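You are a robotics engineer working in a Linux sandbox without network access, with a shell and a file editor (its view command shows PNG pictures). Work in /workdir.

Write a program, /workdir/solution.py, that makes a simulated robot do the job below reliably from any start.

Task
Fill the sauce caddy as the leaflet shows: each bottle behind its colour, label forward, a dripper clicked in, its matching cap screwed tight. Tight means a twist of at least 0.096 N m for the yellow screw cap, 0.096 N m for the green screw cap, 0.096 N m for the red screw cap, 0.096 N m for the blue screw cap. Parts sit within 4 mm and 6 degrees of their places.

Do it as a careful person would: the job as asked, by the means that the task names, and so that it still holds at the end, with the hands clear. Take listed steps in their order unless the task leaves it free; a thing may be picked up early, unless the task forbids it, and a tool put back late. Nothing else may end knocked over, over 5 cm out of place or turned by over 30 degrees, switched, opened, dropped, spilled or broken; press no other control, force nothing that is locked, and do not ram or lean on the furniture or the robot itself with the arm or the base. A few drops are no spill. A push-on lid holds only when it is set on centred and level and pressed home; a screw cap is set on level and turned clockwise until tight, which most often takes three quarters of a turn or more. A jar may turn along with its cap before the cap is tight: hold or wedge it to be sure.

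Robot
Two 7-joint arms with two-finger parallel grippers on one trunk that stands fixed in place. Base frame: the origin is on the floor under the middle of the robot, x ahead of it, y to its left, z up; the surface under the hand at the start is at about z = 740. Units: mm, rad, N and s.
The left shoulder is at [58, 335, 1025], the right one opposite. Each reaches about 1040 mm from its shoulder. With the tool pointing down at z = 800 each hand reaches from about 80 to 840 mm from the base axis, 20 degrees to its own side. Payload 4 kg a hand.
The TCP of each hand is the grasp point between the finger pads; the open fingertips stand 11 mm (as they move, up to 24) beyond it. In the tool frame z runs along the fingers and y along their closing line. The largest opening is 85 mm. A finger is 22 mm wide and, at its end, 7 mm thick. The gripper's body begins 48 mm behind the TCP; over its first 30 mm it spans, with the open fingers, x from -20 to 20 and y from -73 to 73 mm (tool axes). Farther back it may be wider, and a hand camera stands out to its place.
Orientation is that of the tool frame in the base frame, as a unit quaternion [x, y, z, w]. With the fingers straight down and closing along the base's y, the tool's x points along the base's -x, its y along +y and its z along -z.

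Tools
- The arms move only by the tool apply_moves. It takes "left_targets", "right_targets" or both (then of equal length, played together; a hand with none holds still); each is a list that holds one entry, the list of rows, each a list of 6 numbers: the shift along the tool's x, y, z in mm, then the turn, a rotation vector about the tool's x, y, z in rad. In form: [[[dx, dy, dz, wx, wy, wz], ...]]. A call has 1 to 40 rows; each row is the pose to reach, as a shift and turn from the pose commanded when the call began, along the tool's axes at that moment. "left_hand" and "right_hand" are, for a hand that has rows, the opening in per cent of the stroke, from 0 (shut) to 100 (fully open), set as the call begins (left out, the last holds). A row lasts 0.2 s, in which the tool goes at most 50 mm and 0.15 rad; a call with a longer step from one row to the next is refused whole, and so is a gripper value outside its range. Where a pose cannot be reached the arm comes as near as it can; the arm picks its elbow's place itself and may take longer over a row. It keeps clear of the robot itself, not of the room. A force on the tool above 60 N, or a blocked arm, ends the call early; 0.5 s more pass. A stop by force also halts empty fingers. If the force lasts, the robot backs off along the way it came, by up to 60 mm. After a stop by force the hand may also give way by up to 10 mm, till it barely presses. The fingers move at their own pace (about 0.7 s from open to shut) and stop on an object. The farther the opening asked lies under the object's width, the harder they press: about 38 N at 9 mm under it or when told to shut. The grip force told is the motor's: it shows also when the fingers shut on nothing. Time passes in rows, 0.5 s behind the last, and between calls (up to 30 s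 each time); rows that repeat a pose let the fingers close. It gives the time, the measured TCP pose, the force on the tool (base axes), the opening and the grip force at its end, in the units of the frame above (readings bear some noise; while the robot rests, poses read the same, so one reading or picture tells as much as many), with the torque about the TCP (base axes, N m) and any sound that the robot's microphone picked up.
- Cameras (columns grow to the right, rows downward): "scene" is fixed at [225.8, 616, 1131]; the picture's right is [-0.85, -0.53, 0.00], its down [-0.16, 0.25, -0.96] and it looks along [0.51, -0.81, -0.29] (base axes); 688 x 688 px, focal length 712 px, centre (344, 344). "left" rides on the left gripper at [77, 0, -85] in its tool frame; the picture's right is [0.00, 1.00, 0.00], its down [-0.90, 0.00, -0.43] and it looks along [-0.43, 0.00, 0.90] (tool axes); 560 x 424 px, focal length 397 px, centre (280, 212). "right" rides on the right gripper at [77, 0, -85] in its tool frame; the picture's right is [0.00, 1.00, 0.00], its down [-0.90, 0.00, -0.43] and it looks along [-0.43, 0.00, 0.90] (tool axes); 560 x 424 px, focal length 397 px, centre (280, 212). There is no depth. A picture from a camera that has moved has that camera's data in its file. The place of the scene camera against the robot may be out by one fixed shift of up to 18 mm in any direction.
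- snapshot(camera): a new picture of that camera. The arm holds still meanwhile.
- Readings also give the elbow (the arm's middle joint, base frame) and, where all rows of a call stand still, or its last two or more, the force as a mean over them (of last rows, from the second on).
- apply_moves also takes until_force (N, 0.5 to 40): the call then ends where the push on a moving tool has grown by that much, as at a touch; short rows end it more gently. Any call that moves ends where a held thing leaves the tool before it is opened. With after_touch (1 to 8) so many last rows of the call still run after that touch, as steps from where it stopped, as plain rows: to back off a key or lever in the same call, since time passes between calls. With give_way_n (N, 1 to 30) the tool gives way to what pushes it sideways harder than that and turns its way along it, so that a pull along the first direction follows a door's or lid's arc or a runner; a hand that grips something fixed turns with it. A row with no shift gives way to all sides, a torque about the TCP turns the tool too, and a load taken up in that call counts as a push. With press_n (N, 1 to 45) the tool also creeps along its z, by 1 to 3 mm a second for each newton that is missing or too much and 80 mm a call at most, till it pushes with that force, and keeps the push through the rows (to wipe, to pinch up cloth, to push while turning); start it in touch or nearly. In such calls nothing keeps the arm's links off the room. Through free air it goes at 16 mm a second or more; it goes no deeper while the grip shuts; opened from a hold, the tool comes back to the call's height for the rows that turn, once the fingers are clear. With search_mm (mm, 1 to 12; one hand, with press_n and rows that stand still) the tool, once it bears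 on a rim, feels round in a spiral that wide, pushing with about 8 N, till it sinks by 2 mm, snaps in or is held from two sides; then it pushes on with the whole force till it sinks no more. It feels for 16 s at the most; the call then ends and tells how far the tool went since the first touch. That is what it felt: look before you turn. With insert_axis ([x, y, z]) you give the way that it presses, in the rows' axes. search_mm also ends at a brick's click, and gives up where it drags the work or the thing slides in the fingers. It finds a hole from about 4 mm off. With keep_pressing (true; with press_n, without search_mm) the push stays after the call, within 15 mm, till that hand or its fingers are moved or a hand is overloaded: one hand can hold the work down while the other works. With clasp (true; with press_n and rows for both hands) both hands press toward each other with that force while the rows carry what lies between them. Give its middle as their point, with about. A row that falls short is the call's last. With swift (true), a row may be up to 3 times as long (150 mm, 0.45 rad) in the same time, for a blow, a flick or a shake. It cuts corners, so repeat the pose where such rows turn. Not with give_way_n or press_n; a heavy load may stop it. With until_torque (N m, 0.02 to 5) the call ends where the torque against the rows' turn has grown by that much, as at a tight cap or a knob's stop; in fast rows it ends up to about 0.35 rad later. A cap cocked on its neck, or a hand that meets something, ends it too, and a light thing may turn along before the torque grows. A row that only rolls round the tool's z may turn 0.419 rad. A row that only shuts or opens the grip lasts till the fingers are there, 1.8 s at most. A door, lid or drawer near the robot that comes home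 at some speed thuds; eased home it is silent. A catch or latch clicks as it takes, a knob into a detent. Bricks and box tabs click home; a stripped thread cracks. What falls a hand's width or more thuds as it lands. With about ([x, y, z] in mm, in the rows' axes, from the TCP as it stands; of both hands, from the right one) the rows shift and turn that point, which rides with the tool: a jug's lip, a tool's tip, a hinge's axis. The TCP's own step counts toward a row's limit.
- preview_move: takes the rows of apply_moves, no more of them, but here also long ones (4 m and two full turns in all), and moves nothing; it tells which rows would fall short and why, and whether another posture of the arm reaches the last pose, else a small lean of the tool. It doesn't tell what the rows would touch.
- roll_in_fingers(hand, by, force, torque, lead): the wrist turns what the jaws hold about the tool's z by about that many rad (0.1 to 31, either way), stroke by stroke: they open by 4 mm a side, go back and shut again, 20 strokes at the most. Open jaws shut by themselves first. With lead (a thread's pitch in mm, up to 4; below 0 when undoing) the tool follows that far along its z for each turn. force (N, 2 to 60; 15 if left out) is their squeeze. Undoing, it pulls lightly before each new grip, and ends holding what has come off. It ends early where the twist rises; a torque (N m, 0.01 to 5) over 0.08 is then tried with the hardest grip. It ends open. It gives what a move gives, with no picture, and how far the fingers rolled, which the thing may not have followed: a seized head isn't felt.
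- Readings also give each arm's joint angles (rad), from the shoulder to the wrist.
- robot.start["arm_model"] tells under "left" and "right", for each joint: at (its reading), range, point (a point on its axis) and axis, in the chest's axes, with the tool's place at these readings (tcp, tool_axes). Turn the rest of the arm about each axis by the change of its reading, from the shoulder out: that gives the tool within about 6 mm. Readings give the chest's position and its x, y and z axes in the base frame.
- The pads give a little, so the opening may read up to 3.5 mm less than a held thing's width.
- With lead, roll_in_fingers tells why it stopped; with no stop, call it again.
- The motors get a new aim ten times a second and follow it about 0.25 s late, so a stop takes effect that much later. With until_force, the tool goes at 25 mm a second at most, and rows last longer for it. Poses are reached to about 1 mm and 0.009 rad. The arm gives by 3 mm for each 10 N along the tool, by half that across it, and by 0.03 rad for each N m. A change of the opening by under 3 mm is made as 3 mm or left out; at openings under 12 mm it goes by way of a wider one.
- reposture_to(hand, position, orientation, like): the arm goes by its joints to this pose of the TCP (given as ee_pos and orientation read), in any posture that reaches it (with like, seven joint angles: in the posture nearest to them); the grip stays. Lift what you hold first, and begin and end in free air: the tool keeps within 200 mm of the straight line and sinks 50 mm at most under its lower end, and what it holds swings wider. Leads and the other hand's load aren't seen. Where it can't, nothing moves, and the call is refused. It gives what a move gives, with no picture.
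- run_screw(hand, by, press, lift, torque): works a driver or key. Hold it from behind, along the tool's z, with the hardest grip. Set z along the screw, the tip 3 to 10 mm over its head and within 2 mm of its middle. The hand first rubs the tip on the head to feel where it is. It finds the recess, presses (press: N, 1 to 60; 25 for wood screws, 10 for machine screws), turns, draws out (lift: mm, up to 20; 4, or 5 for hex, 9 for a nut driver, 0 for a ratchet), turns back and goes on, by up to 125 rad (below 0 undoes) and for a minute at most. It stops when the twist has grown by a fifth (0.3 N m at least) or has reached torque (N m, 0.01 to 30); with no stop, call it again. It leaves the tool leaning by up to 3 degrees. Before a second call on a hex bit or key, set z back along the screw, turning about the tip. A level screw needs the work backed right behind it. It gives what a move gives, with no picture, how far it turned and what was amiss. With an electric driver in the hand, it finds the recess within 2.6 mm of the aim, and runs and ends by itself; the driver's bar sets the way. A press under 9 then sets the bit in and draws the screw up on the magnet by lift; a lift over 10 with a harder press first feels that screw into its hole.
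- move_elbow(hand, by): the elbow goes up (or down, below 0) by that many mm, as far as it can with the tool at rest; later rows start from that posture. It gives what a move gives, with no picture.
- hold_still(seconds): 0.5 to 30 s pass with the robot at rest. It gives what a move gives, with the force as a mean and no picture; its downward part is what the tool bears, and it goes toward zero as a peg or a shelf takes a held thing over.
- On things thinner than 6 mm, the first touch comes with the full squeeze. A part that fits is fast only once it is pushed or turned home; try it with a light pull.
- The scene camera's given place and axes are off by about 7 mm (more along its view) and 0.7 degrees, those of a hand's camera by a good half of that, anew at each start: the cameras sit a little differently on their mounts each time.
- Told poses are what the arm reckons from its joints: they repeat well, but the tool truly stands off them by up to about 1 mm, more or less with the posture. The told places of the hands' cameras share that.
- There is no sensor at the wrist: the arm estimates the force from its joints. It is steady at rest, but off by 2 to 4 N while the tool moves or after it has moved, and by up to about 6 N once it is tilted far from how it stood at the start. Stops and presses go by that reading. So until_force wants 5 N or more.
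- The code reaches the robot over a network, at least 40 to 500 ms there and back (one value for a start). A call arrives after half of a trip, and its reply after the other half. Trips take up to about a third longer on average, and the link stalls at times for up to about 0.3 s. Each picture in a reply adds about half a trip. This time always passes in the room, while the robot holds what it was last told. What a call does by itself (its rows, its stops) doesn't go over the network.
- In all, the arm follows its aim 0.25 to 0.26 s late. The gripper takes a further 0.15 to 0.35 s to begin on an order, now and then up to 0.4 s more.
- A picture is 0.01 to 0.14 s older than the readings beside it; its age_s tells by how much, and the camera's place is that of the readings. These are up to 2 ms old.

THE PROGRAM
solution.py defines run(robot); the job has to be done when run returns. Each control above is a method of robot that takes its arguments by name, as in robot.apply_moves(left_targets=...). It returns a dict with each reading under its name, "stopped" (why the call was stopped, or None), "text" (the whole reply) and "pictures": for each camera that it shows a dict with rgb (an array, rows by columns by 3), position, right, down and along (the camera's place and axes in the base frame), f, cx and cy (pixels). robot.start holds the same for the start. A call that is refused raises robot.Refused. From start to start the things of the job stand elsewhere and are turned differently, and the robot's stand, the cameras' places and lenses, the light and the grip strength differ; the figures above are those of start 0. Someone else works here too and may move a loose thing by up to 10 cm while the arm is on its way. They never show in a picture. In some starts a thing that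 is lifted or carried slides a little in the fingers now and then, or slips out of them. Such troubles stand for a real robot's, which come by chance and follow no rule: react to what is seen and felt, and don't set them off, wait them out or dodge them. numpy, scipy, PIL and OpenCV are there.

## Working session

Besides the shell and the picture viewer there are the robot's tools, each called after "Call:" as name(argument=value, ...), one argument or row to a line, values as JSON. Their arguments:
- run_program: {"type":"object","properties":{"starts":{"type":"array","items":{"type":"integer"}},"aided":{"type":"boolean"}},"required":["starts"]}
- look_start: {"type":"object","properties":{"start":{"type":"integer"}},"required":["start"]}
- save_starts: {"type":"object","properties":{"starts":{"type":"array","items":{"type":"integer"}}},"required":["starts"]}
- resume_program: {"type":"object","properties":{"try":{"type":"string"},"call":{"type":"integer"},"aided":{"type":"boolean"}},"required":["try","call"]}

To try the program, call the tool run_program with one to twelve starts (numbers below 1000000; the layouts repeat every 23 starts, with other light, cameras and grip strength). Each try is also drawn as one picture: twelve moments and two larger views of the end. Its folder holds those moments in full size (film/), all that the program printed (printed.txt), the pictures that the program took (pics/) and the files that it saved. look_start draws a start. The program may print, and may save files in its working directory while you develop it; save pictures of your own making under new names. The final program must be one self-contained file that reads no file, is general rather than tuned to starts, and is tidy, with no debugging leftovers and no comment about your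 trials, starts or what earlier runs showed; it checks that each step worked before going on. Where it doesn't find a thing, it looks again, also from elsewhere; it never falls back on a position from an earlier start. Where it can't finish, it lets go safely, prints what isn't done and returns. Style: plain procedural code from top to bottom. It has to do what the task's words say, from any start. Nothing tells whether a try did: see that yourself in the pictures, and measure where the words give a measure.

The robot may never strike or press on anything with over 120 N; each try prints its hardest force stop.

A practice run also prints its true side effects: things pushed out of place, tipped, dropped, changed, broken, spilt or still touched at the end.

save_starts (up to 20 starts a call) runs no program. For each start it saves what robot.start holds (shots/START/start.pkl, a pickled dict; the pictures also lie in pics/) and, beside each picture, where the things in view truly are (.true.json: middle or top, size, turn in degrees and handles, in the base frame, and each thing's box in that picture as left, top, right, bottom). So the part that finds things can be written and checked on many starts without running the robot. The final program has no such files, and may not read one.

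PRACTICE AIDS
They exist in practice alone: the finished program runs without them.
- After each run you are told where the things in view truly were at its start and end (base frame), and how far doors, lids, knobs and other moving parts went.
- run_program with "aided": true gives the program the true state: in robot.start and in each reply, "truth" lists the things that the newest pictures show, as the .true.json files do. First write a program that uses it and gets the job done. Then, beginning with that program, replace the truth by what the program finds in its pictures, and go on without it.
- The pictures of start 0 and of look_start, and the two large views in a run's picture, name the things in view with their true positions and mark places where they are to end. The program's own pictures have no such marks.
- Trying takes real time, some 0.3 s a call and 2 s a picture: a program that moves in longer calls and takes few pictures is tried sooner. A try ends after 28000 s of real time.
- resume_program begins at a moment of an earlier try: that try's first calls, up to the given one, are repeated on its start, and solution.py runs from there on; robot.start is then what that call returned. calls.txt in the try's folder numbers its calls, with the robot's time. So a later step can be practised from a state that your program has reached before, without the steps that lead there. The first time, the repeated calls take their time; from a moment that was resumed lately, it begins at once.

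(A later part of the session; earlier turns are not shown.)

```bash
cd /workdir; ls; cat src/build.sh; wc solution.py; cat solution.py
```

```text
__pycache__
dev
pics
runs
shots
solution.py
src
start0
tmp
#!/bin/bash
cd /workdir/src
if [ "$1" = final ]; then grep -v '#D$' main.py > ../solution.py; else cat main.py devtail.py > ../solution.py; fi
python -m py_compile ../solution.py
 1102  6323 49482 solution.py
"""Fill the sauce caddy: bottles into their pockets, drippers clicked in, caps screwed tight.

The right hand does the work. It leans forward to reach the caddy, with its camera on top and
looking down at what it grips. Positions are in mm along the base axes, with z counted from the
table top. Angles are in degrees. A check that fails raises RuntimeError, and the step is tried again.
"""
import cv2
import numpy as np
from scipy import ndimage
from scipy.optimize import least_squares, linear_sum_assignment
from scipy.spatial.transform import Rotation

UP = np.array([0.0, 0.0, 1.0])
COLOURS = ("yellow", "green", "red", "blue")
TRIES = 8

# The arm and the room.
SHOULDER = np.array([58.0, -335.0, 1025.0])
WRIST_LENGTH = 309.5
WRIST_SPAN = (270, 722)
WRIST_LIMIT_Y = -365
TUCKED = [1.1, 1.1, 1.45, 1.75, -1.6, 0.9, 0.8]
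PITCHES = (42, 45, 48, 51, 54, 57)
TRANSIT = 215
HOVER = 170

# The parts.
CADDY_TOP = 36
POCKET_FLOOR = 10
POCKET_SIDES = (102, 34, -34, -102)
BOTTLE_SHOULDER = 80
BOTTLE_RING = 109
BOTTLE_TOP = 116
NECK_TOP = POCKET_FLOOR + BOTTLE_TOP
DRIPPER_IN_STAND = 32
DRIPPER_LENGTH = 24
DRIPPER_TOP = NECK_TOP + 16
CAP_HEIGHT = 34
CAP_RADIUS = 14.25
THREAD_START = NECK_TOP + 26
THREAD_PITCH = 3
CAP_TOP = NECK_TOP + 20.5
THREAD_TURN = 730
TIGHT = 0.096

# Grips: the TCP's height, how far it stays behind the part's axis, the opening and the part's width.
GRIPS = {"bottle": (77, 7, 56, 42), "neck": (124, 6, 34, 20.5), "dripper": (44.5, 8, 24, 13.5),
         "cap": (38, 6, 42, 28.5)}
SCREW_GRIP = 22.5

# The spacing and number of the places to try, along a spiral, while a part bears on the rim of its seat.
NUDGES = {"bottle": (0.8, 6), "neck": (0.8, 6), "dripper": (0.9, 12), "cap": (0.45, 25)}

# Colours as (red against green, blue against both, lightness), relative to the table's wood.
TAG_TINTS = np.array([[0.02, -0.85, 0.05], [-0.7, 0.07, -0.08], [0.85, -0.22, -0.1], [-0.42, 0.97, -0.1]])
CAP_TINTS = np.array([[0.02, -0.42, 0.09], [-0.5, 0.16, -0.03], [0.47, 0.0, 0.03], [-0.26, 0.68, -0.02]])
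SAUCE_TINTS = np.array([[0.1, -0.58, -0.12], [-0.28, -0.04, -0.11], [0.52, -0.16, -0.16], [0.03, 0.1, -0.24]])
WHITE_TINT = np.array([-0.13, 0.26, 0.16])

state = {}


# ---------------------------------------------------------------- geometry

def heading(yaw):
    return np.array([np.cos(np.radians(yaw)), np.sin(np.radians(yaw)), 0.0])


def yaw_matrix(yaw):
    return np.array([heading(yaw), heading(yaw + 90), UP]).T


def attitude(yaw, pitch):
    """The tool's axes with the fingers leaning by pitch from straight down toward yaw."""
    return yaw_matrix(yaw) @ Rotation.from_euler("y", -pitch, degrees=True).as_matrix() @ np.diag([1.0, -1, -1])


def yaw_of(tool):
    return np.degrees(np.arctan2(tool[1, 2], tool[0, 2]))


def at_height(point, z):
    return np.array([point[0], point[1], z], float)


def apart(a, b):
    return np.hypot(a[0] - b[0], a[1] - b[1])


def wrapped(angle, period=360):
    return (angle + period / 2) % period - period / 2


def circle(radius, n=48):
    """An outline: rows of (point, outward normal)."""
    normals = np.array([heading(360 * i / n) for i in range(n)])
    return np.stack([radius * normals, normals], 1)


def rectangle(x, y, deep, wide, corner, spacing=2.0):
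    rows = []
    for side in range(4):
        out, along = heading(90 * side), heading(90 * side + 90)
        reach, length = (deep, wide) if side % 2 == 0 else (wide, deep)
        for t in np.linspace(-1, 1, max(3, int((length - 2 * corner) / spacing))):
            rows.append([[x, y, 0] + out * reach / 2 + along * t * (length / 2 - corner), out])
    return np.array(rows)


def turned(outline, yaw):
    return (outline @ yaw_matrix(yaw).T).transpose(1, 0, 2)


def level_grid(centre, half, step):
    n = np.round(np.broadcast_to(half, 2) / step).astype(int)
    x, y = np.meshgrid(np.arange(-n[0], n[0] + 1) * step, np.arange(-n[1], n[1] + 1) * step, indexing="ij")
    return np.stack([x, y, 0 * x], -1) + centre


TAGS = np.concatenate([rectangle(-34, y, 14, 44, 2) for y in POCKET_SIDES])
POCKETS = np.concatenate([rectangle(8, y, 43, 43, 7) for y in POCKET_SIDES])
CADDY = np.concatenate([TAGS, POCKETS, rectangle(0, 0, 110, 290, 6, 3)])
SQUARE = rectangle(0, 0, 40.5, 40.5, 7, 1.5)
RING = circle(10.8)
NECK = np.concatenate([circle(6.1), RING])
CAP = circle(CAP_RADIUS)
HOLE = circle(1.7, 24)
NOZZLE = np.concatenate([HOLE, circle(6.5)])


def hand_boxes(opening):
    """The hand as boxes in the tool frame: rows of (one corner, the opposite corner), fingers first."""
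    h = opening / 2
    tip = np.interp(h, [0, 12, 21, 26, 42.5], [24, 23.2, 21, 19.3, 11])
    half = np.array([[[-11, h, tip - 8], [11, h + 8, tip]],
                     [[-11, h, tip - 42], [11, h + 14, tip - 7]],
                     [[-14, h - 3, tip - 60], [14, h + 32, tip - 41]],
                     [[-20, 0, -60], [20, h + 38, -48]],
                     [[-20, 0, -95], [20, 73, -60]],
                     [[-55, 0, -160], [0, 30, -95]]])
    return np.stack([half, half * [1, -1, 1]], 1).reshape(-1, 2, 3)


def clearance(tcp, tool, opening, posts):
    """The gap between the hand and upright posts, given as rows of (x, y, radius, top)."""
    if not len(posts):
        return np.inf
    steps = np.stack(np.meshgrid(*[np.linspace(0, 1, n) for n in (5, 5, 7)]), -1).reshape(-1, 3)
    points = np.concatenate([a + steps * (b - a) for a, b in hand_boxes(opening)]) @ tool.T + tcp
    posts = np.array(posts)
    beside = np.linalg.norm(points[:, None, :2] - posts[:, :2], axis=2) - posts[:, 2]
    return np.maximum(beside, points[:, 2:] - posts[:, 3]).min()


def reachable(tcp, tool):
    wrist = tcp - WRIST_LENGTH * tool[:, 2]
    span = np.linalg.norm(wrist + state["level"] * UP - SHOULDER)
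    return WRIST_SPAN[0] < span < WRIST_SPAN[1] and wrist[1] > WRIST_LIMIT_Y


def natural_yaw(point):
    return 0.7 * np.degrees(np.arctan2(point[1] - SHOULDER[1], point[0] - SHOULDER[0]))


def grip_point(kind, point, yaw):
    return at_height(point, GRIPS[kind][0]) - GRIPS[kind][1] * heading(yaw)


def in_caddy(ahead, side, z):
    centre, yaw = state["caddy"]
    return at_height(centre + yaw_matrix(yaw) @ [ahead, side, 0], z)


def pocket(colour, z):
    return in_caddy(8, state["sides"][colour], z)


def bottle_posts(point, foot=0):
    return [[point[0], point[1], radius, foot + top] for radius, top in ((27, 83), (20, 93), (11.5, BOTTLE_TOP))]


def table_posts(skip=None):
    """All that is known to stand on the table, but for what stands at skip."""
    posts = [[*in_caddy(x, y, 0)[:2], 20, CADDY_TOP] for x in (-39, 0, 39) for y in np.linspace(-129, 129, 12)]
    posts += [[*point[:2], 14.5, CAP_HEIGHT] for point in state["caps"].values()]
    for point in state["drippers"]:
        posts += [[*point[:2], 7, DRIPPER_IN_STAND], [*point[:2], 32, 16]]
    for point, _ in state["bottles"].values():
        posts += bottle_posts(point)
    return [post for post in posts if skip is None or apart(post, skip) > 8]


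# ---------------------------------------------------------------- moving

def tool_pose():
    reply = state["reply"]
    return reply["right_ee_pos"] - state["level"] * UP, Rotation.from_quat(reply["right_orientation"]).as_matrix()


def opening():
    return state["reply"]["right_gripper_width"]


def rows_from(tcp, tool, poses):
    return [[np.r_[(p - tcp) @ tool, Rotation.from_matrix(tool.T @ r).as_rotvec()].tolist() for p, r in poses]]


def line(start, end, step, ease=False):
    """Poses from start to end, at most step mm and 0.13 rad apart."""
    twist = Rotation.from_matrix(start[1].T @ end[1]).as_rotvec()
    n = max(np.linalg.norm(end[0] - start[0]) / step, np.linalg.norm(twist) / 0.13, 1) * (1.5 if ease else 1)
    t = np.linspace(0, 1, int(np.ceil(n)) + 1)[1:]
    return [(start[0] + s * (end[0] - start[0]), start[1] @ Rotation.from_rotvec(s * twist).as_matrix())
            for s in (t * t * (3 - 2 * t) if ease else t)]


def play(robot, origin, poses, width=None, **options):
    """Run through poses. The origin is the measured pose in free air and the last aim in contact."""
    if width is not None:
        options["right_hand"] = float(np.clip(width / 0.85, 0, 100))
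    reply = robot.apply_moves(right_targets=rows_from(*origin, poses), **options)
    state["reply"] = reply
    state["aim"] = tool_pose() if reply["stopped"] else poses[-1]
    state["clicked"] |= "heard: snap" in reply["text"] or "heard: click" in reply["text"]
    if state["held"] and opening() < GRIPS[state["held"]["kind"]][3] - 4.5:
        kind, state["held"] = state["held"]["kind"], None
        raise RuntimeError(f"the {kind} slipped out of the fingers")
    if reply["stopped"] and "until_force" not in options:
        raise RuntimeError(f"the arm was stopped: {reply['stopped']}")
    return reply


def move(robot, tcp, tool=None, step=40, width=None):
    start = tool_pose()
    play(robot, start, line(start, (tcp, start[1] if tool is None else tool), step, ease=True), width)
    if np.linalg.norm(tool_pose()[0] - tcp) > 6:
        raise RuntimeError("the arm fell short of its aim")


def set_fingers(robot, width):
    play(robot, state["aim"], [state["aim"]], width)


def tuck_elbow(robot, least=55):
    """Keep the elbow swung inward, away from the wall on the right, and low enough for the wrist to stay bent."""
    tcp, tool = tool_pose()
    reply = state["reply"]
    axis = tcp + state["level"] * UP - WRIST_LENGTH * tool[:, 2] - SHOULDER
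    axis /= np.linalg.norm(axis)
    elbow = reply["right_elbow"] - SHOULDER
    elbow -= axis * (elbow @ axis)
    inward = np.cross(UP, axis) / np.linalg.norm(np.cross(UP, axis))
    swivel = np.degrees(np.arctan2(elbow @ inward, elbow @ np.cross(axis, inward)))
    bend = reply["right_joint angles"][5]
    goal = min(max(least, swivel + 70 * (0.9 - bend)), 88)
    if (swivel < 5 or bend < 0.1) and tcp[2] > HOVER - 10:
        state["reply"] = robot.reposture_to(hand="right", position=list(reply["right_ee_pos"]),
                                            orientation=list(reply["right_orientation"]), like=TUCKED)
    elif 5 <= swivel < goal - 12:
        by = np.linalg.norm(elbow) * (heading(goal)[0] - heading(swivel)[0])
        state["reply"] = robot.move_elbow(hand="right", by=float(by))


def rise(robot, height=TRANSIT):
    tcp, _ = tool_pose()
    if tcp[2] < height - 3:
        move(robot, at_height(tcp, height), step=20 if state["held"] else 40)


def travel(robot, tcp, tool, width=None):
    """Go to a pose from above, crossing the table over everything that stands on it."""
    height = TRANSIT if state["held"] or state["topped"] else HOVER
    rise(robot, height)
    tuck_elbow(robot)
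    start, end = tool_pose(), (at_height(tcp, max(tcp[2], height)), tool)
    twist = Rotation.from_matrix(start[1].T @ tool).as_rotvec()
    legs = int(np.ceil(max(np.linalg.norm(end[0] - start[0]) / 100, np.linalg.norm(twist) / 0.3, 0.1)))
    for s in np.arange(1, legs + 1) / legs:
        move(robot, start[0] + s * (end[0] - start[0]), start[1] @ Rotation.from_rotvec(s * twist).as_matrix(),
             width=width)
        tuck_elbow(robot)
    if tcp[2] < height:
        move(robot, tcp, tool)


def lower_to_touch(robot, depth, force=7, step=2.5):
    """Go straight down until the hand or its load bears on something; tell whether it did."""
    start = tool_pose()
    poses = line(start, (start[0] - depth * UP, start[1]), max(step, depth / 38))
    return bool(play(robot, start, poses, until_force=force)["stopped"])


def settle(robot, tcp, tool):
    """Come down to a pose from above in shrinking steps, each of which takes out the error of the one before."""
    drop = tool_pose()[0][2] - tcp[2] - 12
    if drop > 5 and lower_to_touch(robot, drop, 10, 5):
        raise RuntimeError("something was in the hand's way")
    for above, step in ((5, 6), (0, 4)):
        move(robot, tcp + above * UP, tool, step)


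def feel_seat(robot, tcp, tool, above):
    """Lower the held part until it bears; gives how far the TCP then stands over the height of its aim."""
    settle(robot, tcp + above * UP, tool)
    touched = lower_to_touch(robot, above + 16)
    if not touched or tool_pose()[0][2] < tcp[2] - 5:
        raise RuntimeError(f"the {state['held']['kind']} met nothing where its seat should be")
    return tool_pose()[0][2] - tcp[2]


def lower_into(robot, tcp, tool, above, slack):
    """Tell whether the held part went into its seat: to within slack of the aim, or well below the seat's rim."""
    spacing, count = NUDGES[state["held"]["kind"]]
    aims = [tcp + spacing * np.sqrt(k) * heading(yaw_of(tool) + 42.5 + 137.5 * k) for k in range(count)]
    heights = []
    for aim in aims:
        heights.append(feel_seat(robot, aim, tool, above))
        if heights[-1] < max(slack, max(heights) - slack - 1):
            return True
    return feel_seat(robot, aims[np.argmin(heights)], tool, above) < max(heights) - slack - 1


def take(robot, kind):
    set_fingers(robot, 0)
    width = opening()
    if abs(width - GRIPS[kind][3]) > 3.5:
        set_fingers(robot, GRIPS[kind][2])
        raise RuntimeError(f"the fingers closed to {width} mm instead of on the {kind}")
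    state["held"] = {"kind": kind, "from": tool_pose()}


def release(robot, width):
    state["held"] = None
    set_fingers(robot, width)
    move(robot, tool_pose()[0] + 25 * UP, step=15)


def set_down(robot, tcp, tool):
    kind = state["held"]["kind"]
    travel(robot, at_height(tcp, TRANSIT), tool)
    lower_into(robot, tcp, tool, 16, 3.5 if kind == "dripper" else 20)
    release(robot, GRIPS[kind][2])


def let_go(robot):
    """Put what the hand holds back where it came from, or else straight down, and lift the open hand clear."""
    for attempt in range(4):
        try:
            if state["held"] and attempt < 3:
                set_down(robot, *state["held"]["from"])
            elif state["held"]:
                lower_to_touch(robot, 180)
            if state["reply"]["right_finger_force"] > 5:
                release(robot, opening() + 9)
            rise(robot)
            return
        except (RuntimeError, robot.Refused) as reason:
            print("While letting go:", reason)


def recover(robot, reason):
    print("Trying again:", reason)
    state["failures"] += 1
    let_go(robot)


def get_ready(robot):
    """Park the left hand and roll the right one so that its camera comes out on top."""
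    start = (robot.start["left_ee_pos"] * np.ones(3), Rotation.from_quat(robot.start["left_orientation"]).as_matrix())
    robot.apply_moves(left_targets=rows_from(*start, line(start, (np.array([300, 330, 1200]), start[1]), 40)))
    for _ in range(2):
        rows = [[0, 0, 0, 0, 0, np.pi / 8 * i] for i in range(1, 5)]
< truncated lines 388-804 >
...eld bottle on the table and see where it came to rest and which way its label faces."""
    set_down(robot, tcp, tool)
    pic = look_from(robot, place, HOVER, natural_yaw(place), PITCHES[0])
    point = see_neck(pic, place, 0, 20)
    if point is None:
        raise RuntimeError(f"the {colour} bottle is not where it was set down")
    state["bottles"][colour] = (point, find_label(robot, point, see_square(pic, point)))


def seated_neck(robot, colour, yaw, pitch):
    """The axis of the bottle in a pocket, seen from straight above."""
    point = pocket(colour, POCKET_FLOOR + BOTTLE_RING)
    neck = see_neck(look_from(robot, point, HOVER + 10, yaw, pitch, 56), point, POCKET_FLOOR, 6)
    if neck is None:
        raise RuntimeError(f"the {colour} bottle was not seen in its pocket")
    return neck


def place_bottle(robot, colour):
    """Carry a bottle into its pocket. If it has shifted in the fingers and won't go in, stand it back."""
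    pitch = pocket_pitch(colour)
    measure_pocket(robot, colour, pitch)
    point = reach_for_bottle(robot, colour, "bottle", state["bottles"][colour][1], pitch)
    pic = look(robot)
    neck = see_neck(pic, point, 0, 8, 0.4)
    if neck is None:
        raise RuntimeError("the gripped bottle was not seen")
    foot = (at_height(neck, 0) - pic["tcp"]) @ pic["tool"] * [1, 0, 1]
    yaw = state["caddy"][1]
    follow_caddy(colour, look_from(robot, pocket(colour, 0) - 190 * heading(yaw), TRANSIT, yaw, pitch))
    tool = attitude(state["caddy"][1], pitch)
    seat = pocket(colour, POCKET_FLOOR) - tool @ foot
    travel(robot, at_height(seat, TRANSIT), tool)
    if not lower_into(robot, seat, tool, CADDY_TOP - POCKET_FLOOR + 5, 20):
        print(f"The {colour} bottle did not go into its pocket; taking it anew.")
        stand_bottle(robot, colour, point, *state["held"]["from"])
        return
    if tool_pose()[0][2] > seat[2] + 3:
        lower_to_touch(robot, 35, 12)
    release(robot, 50)
    state["stage"][colour] = "bottle in"
    seated_neck(robot, colour, state["caddy"][1], pitch)


def neck_room(point, yaw, posts):
    tcp, tool = grip_point("neck", point, yaw), attitude(yaw, PITCHES[0])
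    if not (reachable(tcp, tool) and reachable(at_height(tcp, TRANSIT), tool)):
        return -99
    return clearance(tcp, tool, GRIPS["neck"][2], posts) - 4


def move_bottle_aside(robot):
    """Carry a bottle that cannot be gripped as it stands, by its neck, to a place where it can."""
    best = None
    for colour, (point, yaw) in state["bottles"].items():
        posts = table_posts(point)
        picks = [y for y in range(-40, 61, 10) if neck_room(point, y, posts) > 0]
        for place in level_grid(np.array([670, -230, 0]), (100, 100), 20).reshape(-1, 3):
            if min(apart(place, post) - post[2] for post in posts) < 42:
                continue
            for pick in picks:
                turn = np.clip(-yaw, -30 - pick, 55 - pick)
                cost = apart(place, point) / 10 + abs(yaw + turn) + abs(pick + turn / 2 - natural_yaw(point)) / 5
                if (best is None or cost < best[0]) and neck_room(place, pick + turn, posts) > 0 \
                        and body_room(colour, place, np.clip(yaw + turn, -40, 50), posts) > 8:
                    best = (cost, colour, place, pick, turn)
    if best is None:
        raise RuntimeError("there is no room to grip a bottle")
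    _, colour, place, pick, turn = best
    reach_for_bottle(robot, colour, "neck", pick, PITCHES[0])
    stand_bottle(robot, colour, place, grip_point("neck", place, pick + turn), attitude(pick + turn, PITCHES[0]))


def seat_bottles(robot):
    """Seat the bottles one by one, always the one next that leaves the hand the most room."""
    for _ in range(40):
        todo = [colour for colour in COLOURS if state["stage"][colour] == "loose"]
        if not todo or state["failures"] >= 2 * TRIES:
            return
        try:
            if not state["bottles"]:
                find_bottles(robot, todo)
            room = {colour: placing_room(colour) for colour in state["bottles"]}
            colour = max(room, key=room.get)
            if room[colour] < 0:
                move_bottle_aside(robot)
            else:
                place_bottle(robot, colour)
        except (RuntimeError, robot.Refused) as reason:
            recover(robot, reason)
            state["bottles"] = {}


# ---------------------------------------------------------------- drippers and caps

def neck_approach(colour):
    """The lean and the span of yaws with which the hand can work on a seated bottle's top."""
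    for pitch in PITCHES:
        yaws = [yaw for yaw in state["caddy"][1] + np.arange(-16, 56, 2)
                if all(reachable(pocket(colour, z) - 6 * heading(yaw), attitude(yaw, pitch)) for z in (145, TRANSIT))]
        if yaws and yaws[-1] - yaws[0] >= 50:
            return pitch, yaws[0], yaws[-1]
    raise RuntimeError(f"the {colour} bottle is out of reach")


def see_held(pic, outline, point):
    """The middle of the held cap's or dripper's top in the tool frame."""
    seen = see_round(pic, outline, point, 6, 0.3, 0.25)
    if not seen:
        raise RuntimeError("the part was not seen where the fingers should hold it")
    return (seen[0] - pic["tcp"]) @ pic["tool"]


def cap_front(pic, top):
    """How much farther ahead the held cap's far edge shows than its top, given in the tool frame, implies."""
    normals = np.array([heading(yaw_of(pic["tool"]) + turn) for turn in range(-40, 41, 4)])
    return np.median(edge_offsets(pic, pic["tcp"] + pic["tool"] @ top + CAP_RADIUS * normals, normals, 3)[0])


def pick_small_part(robot, kind, known, pitch):
    """Grip the cap or dripper near a known place; gives the middle of its top in the tool frame, and a picture."""
    outline = CAP if kind == "cap" else NOZZLE
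    posts = [post for post in table_posts(known) if post[3] > 20]
    posts += [post for colour in COLOURS for post in bottle_posts(pocket(colour, 0), POCKET_FLOOR + 21)]
    options = {yaw: min(clearance(grip_point(kind, known, yaw), attitude(yaw, pitch), GRIPS[kind][2], posts), 10)
               - abs(yaw - natural_yaw(known)) / 50 for yaw in range(-45, 76, 5)
               if reachable(grip_point(kind, known, yaw), attitude(yaw, pitch))}
    yaw = max(options, key=options.get, default=None)
    if yaw is None or options[yaw] < 0.5:
        raise RuntimeError(f"there is no room to grip the {kind}")
    tool = attitude(yaw, pitch)
    seen = see_round(look_from(robot, known, 130, yaw, pitch, GRIPS[kind][2]), outline, known, 10, 0.5)
    if not seen:
        raise RuntimeError(f"the {kind} is not where it was")
    move(robot, at_height(grip_point(kind, seen[0], yaw), 90), tool)
    settle(robot, grip_point(kind, seen[0], yaw), tool)
    if not see_round(look(robot), outline, seen[0], 2.5, 0.3):
        raise RuntimeError(f"the {kind} is not between the fingers")
    take(robot, kind)
    pic = look(robot)
    return see_held(pic, outline, seen[0]), pic


def bring_over(robot, top, goal, tool):
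    """Carry the held part's top to a goal and take a picture of how it sits in the fingers."""
    travel(robot, at_height(goal - tool @ top, TRANSIT), tool)
    settle(robot, goal - tool @ top, tool)
    pic = look(robot)
    return pic


def reach_for_top(robot, kind, colour, yaw, pitch):
    """Bring the open fingers round the dripper or cap that is on a bottle; gives its top, also in the tool frame."""
    outline, z, base = (CAP, CAP_TOP + 3, CAP_HEIGHT) if kind == "cap" else (NOZZLE, DRIPPER_TOP, DRIPPER_IN_STAND)
    pic = look_from(robot, pocket(colour, z), HOVER + 20, yaw, pitch, GRIPS[kind][2])
    seen = see_round(pic, outline, pocket(colour, z), 8, 0.5)
    if not seen:
        raise RuntimeError(f"the {kind} on the {colour} bottle was not seen")
    point, tool = true_place(pic, *seen) if kind == "cap" else seen[0], attitude(yaw, pitch)
    tcp = grip_point(kind, point, yaw) + (point[2] - base) * UP
    move(robot, at_height(tcp, HOVER + 20), tool)
    settle(robot, tcp, tool)
    return point, (point - tcp) @ tool


def press_home(robot, yaw):
    """Push down harder step by step until a click is heard, then ease off."""
    start = state["aim"]
    way = -UP - 0.08 * heading(yaw)
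    for depth in range(14, 70, 6):
        reply = play(robot, state["aim"], line(state["aim"], (start[0] + depth * way, start[1]), 3))
        if state["clicked"] or np.linalg.norm(reply["right_ft_force"]) > 46:
            break
    play(robot, state["aim"], line(state["aim"], start, 8))


def set_dripper_on(robot, colour, yaw, pitch):
    if not state["drippers"]:
        raise RuntimeError("no dripper was found")
    tool = attitude(yaw, pitch)
    neck = seated_neck(robot, colour, yaw, pitch)
    known = min(state["drippers"], key=lambda point: apart(point, neck))
    top, _ = pick_small_part(robot, "dripper", known, pitch)
    state["drippers"] = [point for point in state["drippers"] if point is not known]
    pic = bring_over(robot, top, at_height(neck, NECK_TOP + DRIPPER_LENGTH + 9), tool)
    top = see_held(pic, NOZZLE, pic["tcp"] + pic["tool"] @ top)
    state["clicked"] = False
    if not lower_into(robot, at_height(neck, DRIPPER_TOP + 1.5) - tool @ top, tool, 11, 3.5):
        raise RuntimeError(f"the dripper did not enter the {colour} bottle")
    state["stage"][colour] = "dripper on"


def fit_dripper(robot, colour):
    pitch, low, high = neck_approach(colour)
    yaw = (low + high) / 2
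    if state["stage"][colour] == "dripper on":
        reach_for_top(robot, "dripper", colour, yaw, pitch)
        take(robot, "dripper")
    else:
        set_dripper_on(robot, colour, yaw, pitch)
    state["held"] = None
    press_home(robot, yaw)
    release(robot, GRIPS["dripper"][2])
    if not state["clicked"]:
        raise RuntimeError(f"the dripper did not click into the {colour} bottle")
    state["stage"][colour] = "dripper in"


def set_cap_on(robot, colour, yaw, pitch):
    """Set a bottle's cap level on its thread; gives the cap's top, and that in the tool frame."""
    if colour not in state["caps"]:
        raise RuntimeError(f"the {colour} cap was not found")
    tool = attitude(yaw, pitch)
    point = pocket(colour, DRIPPER_TOP)
    seen = see_round(look_from(robot, point, HOVER + 15, yaw, pitch, 56), NOZZLE, point, 7, 0.4)
    if not seen:
        raise RuntimeError(f"the dripper of the {colour} bottle was not seen")
    top, gripped = pick_small_part(robot, "cap", state["caps"][colour], pitch)
    del state["caps"][colour]
    carried = bring_over(robot, top, at_height(seen[0], NECK_TOP + CAP_HEIGHT + 12), tool)
    if abs(cap_front(carried, top) - cap_front(gripped, top)) > 0.6 + 0.2 * state["failures"]:
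        raise RuntimeError(f"the {colour} cap has slid in the fingers and may not be level")
    start = at_height(seen[0], THREAD_START)
    if not lower_into(robot, start - tool @ top, tool, 12, 3.5):
        raise RuntimeError(f"the {colour} cap did not go onto its neck")
    state["held"], state["twists"], state["stage"][colour] = None, [], "cap on"
    return start, top


def swing(robot, origin, point, top, pitch, yaws):
    """Turn the hand from one yaw to another about an upright axis, with a cap's top at a point on it."""
    tools = [attitude(yaw, pitch) for yaw in np.linspace(*yaws, int(abs(yaws[1] - yaws[0]) / 7.5) + 2)[1:]]
    play(robot, origin, [(point - tool @ top, tool) for tool in tools])


def twist_felt():
    """The twist against a clockwise turn, in N m, from the torque reading and from how far the wrist gives."""
    lag = Rotation.from_matrix(tool_pose()[1] @ state["aim"][1].T).as_rotvec()[2]
    return (state["reply"]["right_ft_torque"][2] + lag / 0.03) / 2


def screw_cap(robot, colour):
    """Turn a cap stroke by stroke until it is down and the fingers, which limit the twist, slip round it."""
    pitch, low, high = neck_approach(colour)
    if state["stage"][colour] == "cap on":
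        point, top = reach_for_top(robot, "cap", colour, high, pitch)
    else:
        point, top = set_cap_on(robot, colour, high, pitch)
    middle, span = (low + high) / 2, high - low
    free_strokes = int(np.ceil(THREAD_TURN / span))
    twists = state["twists"]
    for _ in range(free_strokes + 8):
        set_fingers(robot, SCREW_GRIP)
        for yaws in ((high, middle), (middle, low)):
            point[2] = max(point[2] - THREAD_PITCH * span / 720, CAP_TOP)
            swing(robot, state["aim"], point - 1.5 * UP, top, pitch, yaws)
            twists.append(twist_felt())
        set_fingers(robot, GRIPS["cap"][2] - 4)
        twist = np.mean(twists[-4:]) - np.mean(twists[:2 * free_strokes - 4])
        tight = len(twists) >= 2 * free_strokes + 4 and twist > TIGHT
        if tight:
            break
        swing(robot, tool_pose(), point, top, pitch, (low, middle))
        tuck_elbow(robot, 70)
        swing(robot, tool_pose(), point, top, pitch, (middle, high))
    pic = look(robot)
    seen = see_round(pic, CAP, point, 4, 0.3)
    move(robot, tool_pose()[0] + 25 * UP, step=15)
    if not tight or not seen or true_place(pic, *seen)[2] > CAP_TOP + 3.5:
        raise RuntimeError(f"the {colour} cap is not screwed down tight")
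    state["stage"][colour] = "cap tight"


# ---------------------------------------------------------------- the job

def try_step(robot, step, colour):
    """Do one step on one bottle; after a failure, let go, look over the table anew and try again."""
    state["failures"] = 0
    while state["failures"] < TRIES:
        try:
            if state["failures"]:
                look_again(robot)
            step(robot, colour)
            return
        except (RuntimeError, robot.Refused) as reason:
            recover(robot, reason)


def run(robot):
    state.update(reply=robot.start, level=740.0, mount=np.zeros(6), eye=np.array([77.0, 0, -85]), told=[],
                 failures=0, held=None, topped=False, clicked=False, bottles={}, caps={}, drippers=[],
                 stage=dict.fromkeys(COLOURS, "loose"))
    get_ready(robot)
    for _ in range(4):
        try:
            explore(robot)
            break
        except (RuntimeError, robot.Refused) as reason:
            recover(robot, reason)
    else:
        print("Nothing is done: the caddy could not be found and measured.")
        return
    seat_bottles(robot)
    state.update(topped=True, bottles={})
    for before, step in (("bottle in", fit_dripper), ("dripper in", screw_cap)):
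        for colour in COLOURS:
            if state["stage"][colour] == before:
                try_step(robot, step, colour)
    let_go(robot)
    left = {colour: stage for colour, stage in state["stage"].items() if stage != "cap tight"}
    for colour, stage in left.items():
        print(f"Not done: the {colour} bottle got no further than '{stage}'.")
    if not left:
        print("Done: four bottles are in their pockets, with drippers clicked in and caps tight.")
```

```bash
cd /workdir; sed -n 385,810p solution.py
```

```text
    position, axes = camera(pic, mount)
    q = (points - position) @ axes
    return q[..., :2] / np.maximum(q[..., 2:], 1.0) * pic["f"] + pic["centre"]


def place_hand(pic):
    """Work out the hand's pose from the camera's, and which pixels the fingers leave clear."""
    told = np.mean(state["told"], 0)
    pic["tool"] = pic["axes"] @ told[:, :3].T
    pic["tcp"] = pic["position"] - state["level"] * UP - pic["tool"] @ told[:, 3]
    state["eye"] = (camera(pic)[0] - pic["tcp"]) @ pic["tool"]
    hidden = np.zeros(pic["rgb"].shape[:2], np.uint8)
    for box in hand_boxes(pic["opening"])[:8]:
        corners = np.stack(np.meshgrid(*box.T), -1).reshape(-1, 3) @ pic["tool"].T + pic["tcp"]
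        cv2.fillConvexPoly(hidden, cv2.convexHull(np.round(project(pic, corners)).astype(np.int32)), 1)
    pic["clear"] = 1 - cv2.dilate(hidden, np.ones((3, 3), np.uint8)).astype(np.float32)


def look(robot):
    raw = robot.snapshot(camera="right")["pictures"]["right"]
    left, _, right = np.linalg.svd(np.array([raw["right"], raw["down"], raw["along"]], float).T)
    pic = {"rgb": np.asarray(raw["rgb"], np.float32), "position": np.array(raw["position"], float),
           "axes": left @ right, "f": raw["f"], "centre": np.array([raw["cx"], raw["cy"]]) - 0.5, "opening": opening()}
    tcp, tool = tool_pose()
    state["told"].append(tool.T @ np.c_[pic["axes"], pic["position"] - state["level"] * UP - tcp])
    place_hand(pic)
    return pic


def look_from(robot, point, height, yaw, pitch, width=85):
    """Take a picture with the TCP at a height and the camera over a point, or as far behind it as its lean asks."""
    height += 8 * (state["failures"] % 3)
    for turn in sorted(range(-60, 61, 5), key=abs):
        tool = attitude(yaw + turn, pitch)
        eye = tool @ state["eye"]
        behind = (height + eye[2] - point[2]) * np.tan(np.radians(max(pitch - PITCHES[0], 0)))
        tcp = at_height(point - eye - behind * heading(yaw + turn), height)
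        if reachable(tcp, tool):
            travel(robot, tcp, tool, None if state["held"] else width)
            return look(robot)
    raise RuntimeError("the camera cannot get there")


def sample(pic, points):
    """The colours at a grid of points in space, and which of them the picture shows."""
    pixels = project(pic, points).astype(np.float32)
    colours = cv2.remap(pic["rgb"], pixels, None, cv2.INTER_CUBIC, borderMode=cv2.BORDER_REPLICATE)
    return np.maximum(colours, 0), cv2.remap(pic["clear"], pixels, None, cv2.INTER_LINEAR) > 0.99


def tint(pics, points):
    """The usual colour at some points, whatever the light; infinite where no picture shows them."""
    shown = [colours[seen] for colours, seen in (sample(pic, points.reshape(1, -1, 3)) for pic in pics)]
    red, green, blue = np.log(np.concatenate(shown) + 12).T
    if not len(red):
        return np.full(3, np.inf)
    return np.median([red - green, blue - (red + green) / 2, (red + green + blue) / 10], axis=1) - state["wood"]


def nearest_colour(value, tints):
    misses = np.linalg.norm(tints - value, axis=1)
    return COLOURS[misses.argmin()] if misses.min() < min(0.5, np.linalg.norm(value)) else None


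def edge_field(colours, seen):
    """The direction of the edge at each point, as a doubled angle, fading out where edges are faint."""
    gx = ndimage.gaussian_filter(colours, (1, 1, 0), order=(1, 0, 0))
    gy = ndimage.gaussian_filter(colours, (1, 1, 0), order=(0, 1, 0))
    faint = 0.04 * (ndimage.gaussian_filter(colours.mean(2), 2) + 25)
    scale = ndimage.binary_erosion(seen, iterations=2) / ((gx ** 2 + gy ** 2).sum(2) + faint ** 2)
    return np.float32([(gx ** 2 - gy ** 2).sum(2) * scale, (2 * gx * gy).sum(2) * scale])


def outline_score(field, outline, yaw, step):
    """For each place, how well the edges around it follow an outline: 1 at best."""
    points, normals = turned(outline, yaw)
    cells = np.round(points[:, :2] / step).astype(int)
    reach = np.abs(cells).max(0)
    score = 0
    for part, weight in zip(field, (normals[:, 0] ** 2 - normals[:, 1] ** 2, 2 * normals[:, 0] * normals[:, 1])):
        kernel = np.zeros(2 * reach + 1, np.float32)
        np.add.at(kernel, tuple((cells + reach).T), weight / len(cells))
        score = score + cv2.filter2D(part, -1, kernel, borderType=cv2.BORDER_CONSTANT)
    return score


def search(pic, outline, centre, within, step, yaws=(0,)):
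    """The best place and yaw for a level outline near a centre, and its score."""
    grid = level_grid(centre, within + np.linalg.norm(outline[:, 0], axis=1).max() + 4 * step, step)
    field = edge_field(*sample(pic, grid))
    near = np.linalg.norm(grid - centre, axis=2) <= within
    scores = np.array([outline_score(field, outline, yaw, step) * near for yaw in yaws])
    k, i, j = np.unravel_index(scores.argmax(), scores.shape)
    return grid[i, j], yaws[k], scores[k, i, j]


def edge_offsets(pic, points, normals, reach):
    """How far along each normal the strongest edge lies, and whether there is one."""
    t = np.linspace(-reach, reach, 25)
    colours, seen = sample(pic, points[:, None] + t[:, None] * normals[:, None])
    slope = np.linalg.norm(ndimage.gaussian_filter1d(colours, 1.5, axis=1, order=1, mode="nearest"), axis=2)
    best = slope.argmax(1)
    k = np.clip(best, 2, len(t) - 3)
    a, b, c = (slope[np.arange(len(k)), k + d] for d in (-1, 0, 1))
    offsets = t[k] + (t[1] - t[0]) * np.clip(0.5 * (c - a) / np.maximum(2 * b - a - c, 1e-6), -1, 1)
    return offsets, seen.all(1) & (k == best)


def refine(pic, outline, centre, yaw, reaches):
    """Fit a level outline to the edges near it; gives its centre, yaw and scale."""
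    centre, scale = np.array(centre, float), 1.0
    for reach in reaches:
        arms, normals = turned(outline, yaw)
        offsets, good = edge_offsets(pic, centre + scale * arms, normals, reach)
        rows = np.c_[normals[:, :2], np.cross(arms, normals)[:, 2], (arms * normals).sum(1)]
        weight = good * 1.0
        for _ in range(6):
            change = np.linalg.solve(rows.T * weight @ rows + 0.01 * np.eye(4), rows.T * weight @ offsets)
            weight = good / (1 + ((offsets - rows @ change) / (0.15 * reach)) ** 2)
        centre[:2] += change[:2]
        yaw += np.degrees(change[2])
        scale += change[3]
    return centre, yaw, scale


def true_place(pic, centre, scale):
    """Where an outline stands that looked larger by scale than it is."""
    eye = camera(pic)[0]
    return eye + (centre - eye) / scale


# ---------------------------------------------------------------- finding the parts

SURVEY = ((600, -280, 0, 36), (720, -290, 0, 25), (720, -110, 5, 25), (700, 70, 20, 28), (580, 110, 20, 28),
          (580, -90, 10, 28))


def survey(robot):
    """Pictures of the whole table, taken from a little elsewhere after each failure."""
    shift = 15 * (state["failures"] % 3)
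    return [look_from(robot, np.array([x + shift, y + shift, 0]), 290 - 1.5 * shift, yaw, pitch)
            for x, y, yaw, pitch in SURVEY]


def spot(pics, outline, z, least):
    """The places on the table, best first, where the pictures agree on a round outline at a height."""
    grid = level_grid(np.array([690, -80, z]), (190, 380), 1)
    total, count = 0, 0
    for pic in pics:
        colours, seen = sample(pic, grid)
        weight = ndimage.minimum_filter(seen, 15)
        total = total + weight * outline_score(edge_field(colours, seen), outline, 0, 1)
        count = count + weight
    score = total / (count + 0.4)
    peaks = (score == ndimage.maximum_filter(score, 31)) & (score > least)
    return list(grid[peaks][np.argsort(-score[peaks])])


def spot_small_parts(pics):
    state["caps"] = {}
    for point in spot(pics, CAP, CAP_HEIGHT, 0.33):
        colour = nearest_colour(tint(pics, point + circle(9)[:, 0]), CAP_TINTS)
        if colour:
            state["caps"].setdefault(colour, point)
    state["drippers"] = [point for point in spot(pics, NOZZLE, DRIPPER_IN_STAND, 0.33)
                         if np.linalg.norm(tint(pics, point + circle(4.2)[:, 0]) - WHITE_TINT) < 0.18][:4]


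def see_caddy(pic, centre, within, yaws):
    """The caddy's centre, yaw and apparent scale in a picture, or None."""
    centre, yaw, score = search(pic, CADDY, at_height(centre, CADDY_TOP), within, 2, yaws)
    return refine(pic, TAGS, centre, yaw, (4, 2.5, 2)) if score > 0.25 else None


def tag_misses(pics):
    """For each pocket's tag, how far its colour lies from each of the four."""
    tints = [tint(pics, in_caddy(-34, side, CADDY_TOP) + circle(4)[:, 0]) for side in POCKET_SIDES]
    return np.linalg.norm(np.array(tints)[:, None] - TAG_TINTS, axis=2)


def find_caddy(pics):
    """Find the caddy in the picture that shows it best, and read the order of its colours."""
    yaws = np.arange(-44, 45, 2)
    found = [search(pic, CADDY, np.array([750, 0, CADDY_TOP]), 190, 2, yaws) for pic in pics]
    best = np.argmax([score for _, _, score in found])
    state["caddy"] = refine(pics[best], TAGS, *found[best][:2], (4, 2.5, 2))[:2]
    misses = np.minimum(tag_misses(pics), 9)
    pockets, colours = linear_sum_assignment(misses)
    if found[best][2] < 0.35 or misses[pockets, colours].max() > 0.5:
        raise RuntimeError("the caddy was not found")
    state["sides"] = {COLOURS[c]: POCKET_SIDES[p] for p, c in zip(pockets, colours)}


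def edge_misses(pic, points, tangents, pixels, mount):
    at = project(pic, points, mount)
    along, off = project(pic, points + tangents, mount) - at, pixels - at
    return (along[:, 0] * off[:, 1] - along[:, 1] * off[:, 0]) / np.linalg.norm(along, axis=1)


def see_fingers(pics):
    """The straight edges of the open finger pads: a blend of the pictures, points, tangents and pixels."""
    pic = dict(pics[0], rgb=np.mean([p["rgb"] for p in pics], 0), clear=np.ones_like(pics[0]["clear"]))
    half = pic["opening"] / 2
    rows = [[[-11, half, z], [0, -1, 0], [0, 0, 1]] for z in np.linspace(-6, 4, 12)]
    rows += [[[x, half, 11], [0, -1, 0], [1, 0, 0]] for x in np.linspace(-5, 5, 12)]
    points, normals, tangents = (np.concatenate([rows, np.array(rows) * [1, -1, 1]]) @ pic["tool"].T).transpose(1, 0, 2)
    shifts = np.stack(np.meshgrid(*[np.arange(-13, 14)] * 3), -1).reshape(-1, 1, 3) + pic["tcp"]
    outside, inside = (np.log(sample(pic, points + shifts + d * normals)[0].mean(2) + 12) for d in (0.6, -0.6))
    points = points + pic["tcp"]
    near = points - pic["tcp"] + shifts[(outside - inside).sum(1).argmax()]
    offsets, good = edge_offsets(pic, near, normals, 2)
    return pic, points[good], tangents[good], project(pic, near + offsets[:, None] * normals)[good]


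def calibrate(pics):
    """Work out how the camera sits on its mount, and the table's height, from the fingers and the tags."""
    centre, yaw = state["caddy"]
    views = []
    for pic in pics:
        place_hand(pic)
        seen = see_caddy(pic, centre, 14, yaw + np.arange(-1, 2))
        if seen:
            arms, normals = turned(TAGS, seen[1])
            offsets, good = edge_offsets(pic, seen[0] + seen[2] * arms, normals, 2)
            views.append((pic, TAGS[good], project(pic, seen[0] + seen[2] * arms + offsets[:, None] * normals)[good]))
    fingers = see_fingers(pics)

    def misses(x):
        parts = [4 * edge_misses(*fingers, x[:6])]
        for pic, outline, pixels in views:
            arms, normals = turned(outline, x[9])
            parts.append(edge_misses(pic, x[6:9] + arms + 0.1 * normals, np.cross(UP, normals), pixels, x[:6]))
        return np.concatenate(parts)

    fit = least_squares(misses, np.r_[state["mount"], centre, yaw], loss="soft_l1", f_scale=0.4,
                        x_scale=[1, 1, 1, 0.003, 0.003, 0.003, 1, 1, 1, 0.3])
    if len(views) < 3 or len(fingers[1]) < 36 or np.percentile(np.abs(fit.fun), 75) > 1.2:
        raise RuntimeError("the camera's views did not agree")
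    state["mount"], state["caddy"] = fit.x[:6], (at_height(fit.x[6:9], CADDY_TOP), fit.x[9])
    state["level"] += fit.x[8] - CADDY_TOP
    for pic in pics:
        place_hand(pic)


def explore(robot):
    """Look over the whole table, find the caddy and set up the camera."""
    pics = survey(robot)
    state["wood"] = np.zeros(3)
    state["wood"] = tint(pics, level_grid(np.array([680, -150, 0]), (150, 270), 10))
    find_caddy(pics)
    yaw = state["caddy"][1]
    close = [look_from(robot, in_caddy(ahead, side, 0), HOVER, yaw + turn, 45)
             for ahead, side, turn in ((-110, 0, 0), (-70, 50, 20), (-70, -40, -10))]
    calibrate(pics + close)
    spot_small_parts(pics)
    state["survey"] = pics


def look_again(robot):
    """Look over the whole table once more for the caddy, the caps and the drippers."""
    pics = survey(robot)
    find_caddy(pics)
    spot_small_parts(pics)
    return pics


def measure_pocket(robot, colour, pitch):
    """Measure the caddy from where the hand will stand when it fills this pocket."""
    centre, yaw = state["caddy"]
    pic = look_from(robot, pocket(colour, 0) - 60 * heading(yaw), HOVER, yaw, pitch)
    seen = see_caddy(pic, centre, 20, yaw + np.arange(-6, 7, 2))
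    if not seen:
        raise RuntimeError("the caddy is not where it was")
    arm = yaw_matrix(seen[1]) @ [8, state["sides"][colour], 0]
    state["caddy"] = (seen[0] + (seen[2] - 1) * arm, seen[1])


def follow_caddy(colour, pic):
    """Take up the caddy's new place if a picture from afar shows that it has been moved."""
    centre, yaw = state["caddy"]
    before = pocket(colour, 0)
    seen = see_caddy(pic, centre, 20, yaw + np.arange(-6, 7, 2))
    if not seen:
        raise RuntimeError("the caddy is not where it was")
    state["caddy"] = (at_height(true_place(pic, seen[0], seen[2]), CADDY_TOP), seen[1])
    if apart(pocket(colour, 0), before) < 2.5:
        state["caddy"] = (centre, yaw)


def see_neck(pic, point, foot, within, least=0.62):
    """The axis of the open bottle that stands near a point, or None."""
    centre, _, score = search(pic, NECK, at_height(point, foot + BOTTLE_RING + 3), within, 0.6)
    if score < least:
        return None
    return refine(pic, RING, at_height(centre, foot + BOTTLE_RING), 0, (1.6, 1, 0.8))[0]


def see_square(pic, point):
    """The yaw of a side of the bottle that stands on the table at a point."""
    centre, yaw, _ = search(pic, SQUARE, at_height(point, BOTTLE_SHOULDER), 2, 0.6, np.arange(-45, 45, 3))
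    return refine(pic, SQUARE, centre, yaw, (2.5, 2))[1]


def see_round(pic, outline, point, within, step, least=0.4):
    """The centre and apparent scale of a cap's or dripper's top near a point, or None."""
    centre, _, score = search(pic, outline, point, within, step)
    centre, _, scale = refine(pic, HOLE if outline is NOZZLE else outline, centre, 0, (1.2, 0.8))
    return (centre, scale) if score > least else None


def label_contrast(pic, point, yaw):
    """How strongly lines of print show on that side of a bottle which faces against yaw."""
    side, z = np.meshgrid(np.linspace(-9, 9, 37), np.linspace(35, 74, 79))
    face = at_height(point, 0) - 21 * heading(yaw) + side[..., None] * heading(yaw + 90) + z[..., None] * UP
    colours, seen = sample(pic, face)
    rows = np.log(colours + 12).mean(1)[seen.all(1)]
    if len(rows) < 30:
        return 0
    lines = ndimage.gaussian_filter1d(rows, 1, axis=0) - ndimage.gaussian_filter1d(rows, 6, axis=0)
    return np.abs(lines).mean(0).max()


def find_label(robot, point, yaw):
    """Of a bottle's four sides, the yaw that looks squarely at the label: the far side's if no other shows print."""
    sides = sorted((wrapped(yaw + 90 * k) for k in range(4)), key=abs)
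    for side in sides[:3]:
        eye = point - 100 * heading(side)
        eye[1] = max(eye[1], WRIST_LIMIT_Y + 10)
        if label_contrast(look_from(robot, eye, HOVER, natural_yaw(eye), 28), point, side) > 0.03:
            return side
    return sides[3]


def sauce_colour(pics, point):
    return nearest_colour(tint(pics, at_height(point, 88) + circle(15.5)[:, 0]), SAUCE_TINTS)


def find_bottles(robot, colours):
    """Find these bottles on the table, each with its axis and the yaw of its label."""
    pics = state.pop("survey", None) or look_again(robot)
    state["bottles"] = {}
    seated = [pocket(colour, 0) for colour in COLOURS]
    points = [p for p in spot(pics, NECK, BOTTLE_TOP - 3, 0.25) if min(apart(p, q) for q in seated) > 60]
    points.sort(key=lambda p: sauce_colour(pics, p) is None)
    for point in points[:len(colours) + 4]:
        if len(state["bottles"]) == len(colours):
            return
        pic = look_from(robot, point, HOVER, natural_yaw(point), 42)
        point = see_neck(pic, point, 0, 25)
        if point is not None:
            colour = sauce_colour([pic], point)
            if colour in colours and colour not in state["bottles"]:
                state["bottles"][colour] = (point, find_label(robot, point, see_square(pic, point)))
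    if not state["bottles"]:
        raise RuntimeError("no bottle was found")


# ---------------------------------------------------------------- bottles

def pocket_pitch(colour):
    """The steepest lean with which the hand can set a bottle into its pocket."""
    yaw = state["caddy"][1]
    for pitch in PITCHES:
        if all(reachable(pocket(colour, z) - 7 * heading(yaw), attitude(yaw, pitch)) for z in (85, TRANSIT)):
            return pitch
    raise RuntimeError(f"the {colour} pocket is out of reach")


def body_room(colour, point, yaw, posts):
    """The hand's room to grip a bottle by its sides, label toward the wrist; negative if there is none."""
    tcp, tool = grip_point("bottle", point, yaw), attitude(yaw, pocket_pitch(colour))
    if not (-50 < yaw < 60 and reachable(tcp, tool) and reachable(at_height(tcp, TRANSIT), tool)):
        return -99
    return clearance(tcp, tool, GRIPS["bottle"][2], posts) - 4


def placing_room(colour):
    """The hand's room to take a bottle as it stands and set it into its pocket."""
    point, yaw = state["bottles"][colour]
    others = [post for c, (p, _) in state["bottles"].items() if c != colour for post in bottle_posts(p)]
    caddy_yaw = state["caddy"][1]
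    tcp = grip_point("bottle", pocket(colour, 0), caddy_yaw) + POCKET_FLOOR * UP
    return min(body_room(colour, point, yaw, table_posts(point)),
               clearance(tcp, attitude(caddy_yaw, pocket_pitch(colour)), 50, others) - 4)


def reach_for_bottle(robot, colour, kind, hand_yaw, pitch):
    """Check a bottle's place from above and from between the fingers, then grip it."""
    known, yaw = state["bottles"][colour]
    pic = look_from(robot, known, HOVER, hand_yaw, pitch, GRIPS["bottle"][2])
    point = see_neck(pic, known, 0, 10)
    if point is None or apart(point, known) > 4 or abs(wrapped(see_square(pic, point) - yaw, 90)) > 5:
        raise RuntimeError(f"the {colour} bottle is not where it was")
    tool = attitude(hand_yaw, pitch)
    travel(robot, at_height(grip_point(kind, point, hand_yaw), HOVER), tool, GRIPS[kind][2])
    settle(robot, grip_point(kind, point, hand_yaw), tool)
    if see_neck(look(robot), point, 0, 2.5, 0.4) is None:
        raise RuntimeError(f"the {colour} bottle is not between the fingers")
    take(robot, kind)
    del state["bottles"][colour]
    return point


def stand_bottle(robot, colour, place, tcp, tool):
    """Stand the held bottle on the table and see where it came to rest and which way its label faces."""
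    set_down(robot, tcp, tool)
    pic = look_from(robot, place, HOVER, natural_yaw(place), PITCHES[0])
    point = see_neck(pic, place, 0, 20)
    if point is None:
        raise RuntimeError(f"the {colour} bottle is not where it was set down")
    state["bottles"][colour] = (point, find_label(robot, point, see_square(pic, point)))


def seated_neck(robot, colour, yaw, pitch):
    """The axis of the bottle in a pocket, seen from straight above."""
    point = pocket(colour, POCKET_FLOOR + BOTTLE_RING)
    neck = see_neck(look_from(robot, point, HOVER + 10, yaw, pitch, 56), point, POCKET_FLOOR, 6)
    if neck is None:
        raise RuntimeError(f"the {colour} bottle was not seen in its pocket")
    return neck


def place_bottle(robot, colour):
    """Carry a bottle into its pocket. If it has shifted in the fingers and won't go in, stand it back."""
    pitch = pocket_pitch(colour)
    measure_pocket(robot, colour, pitch)
```

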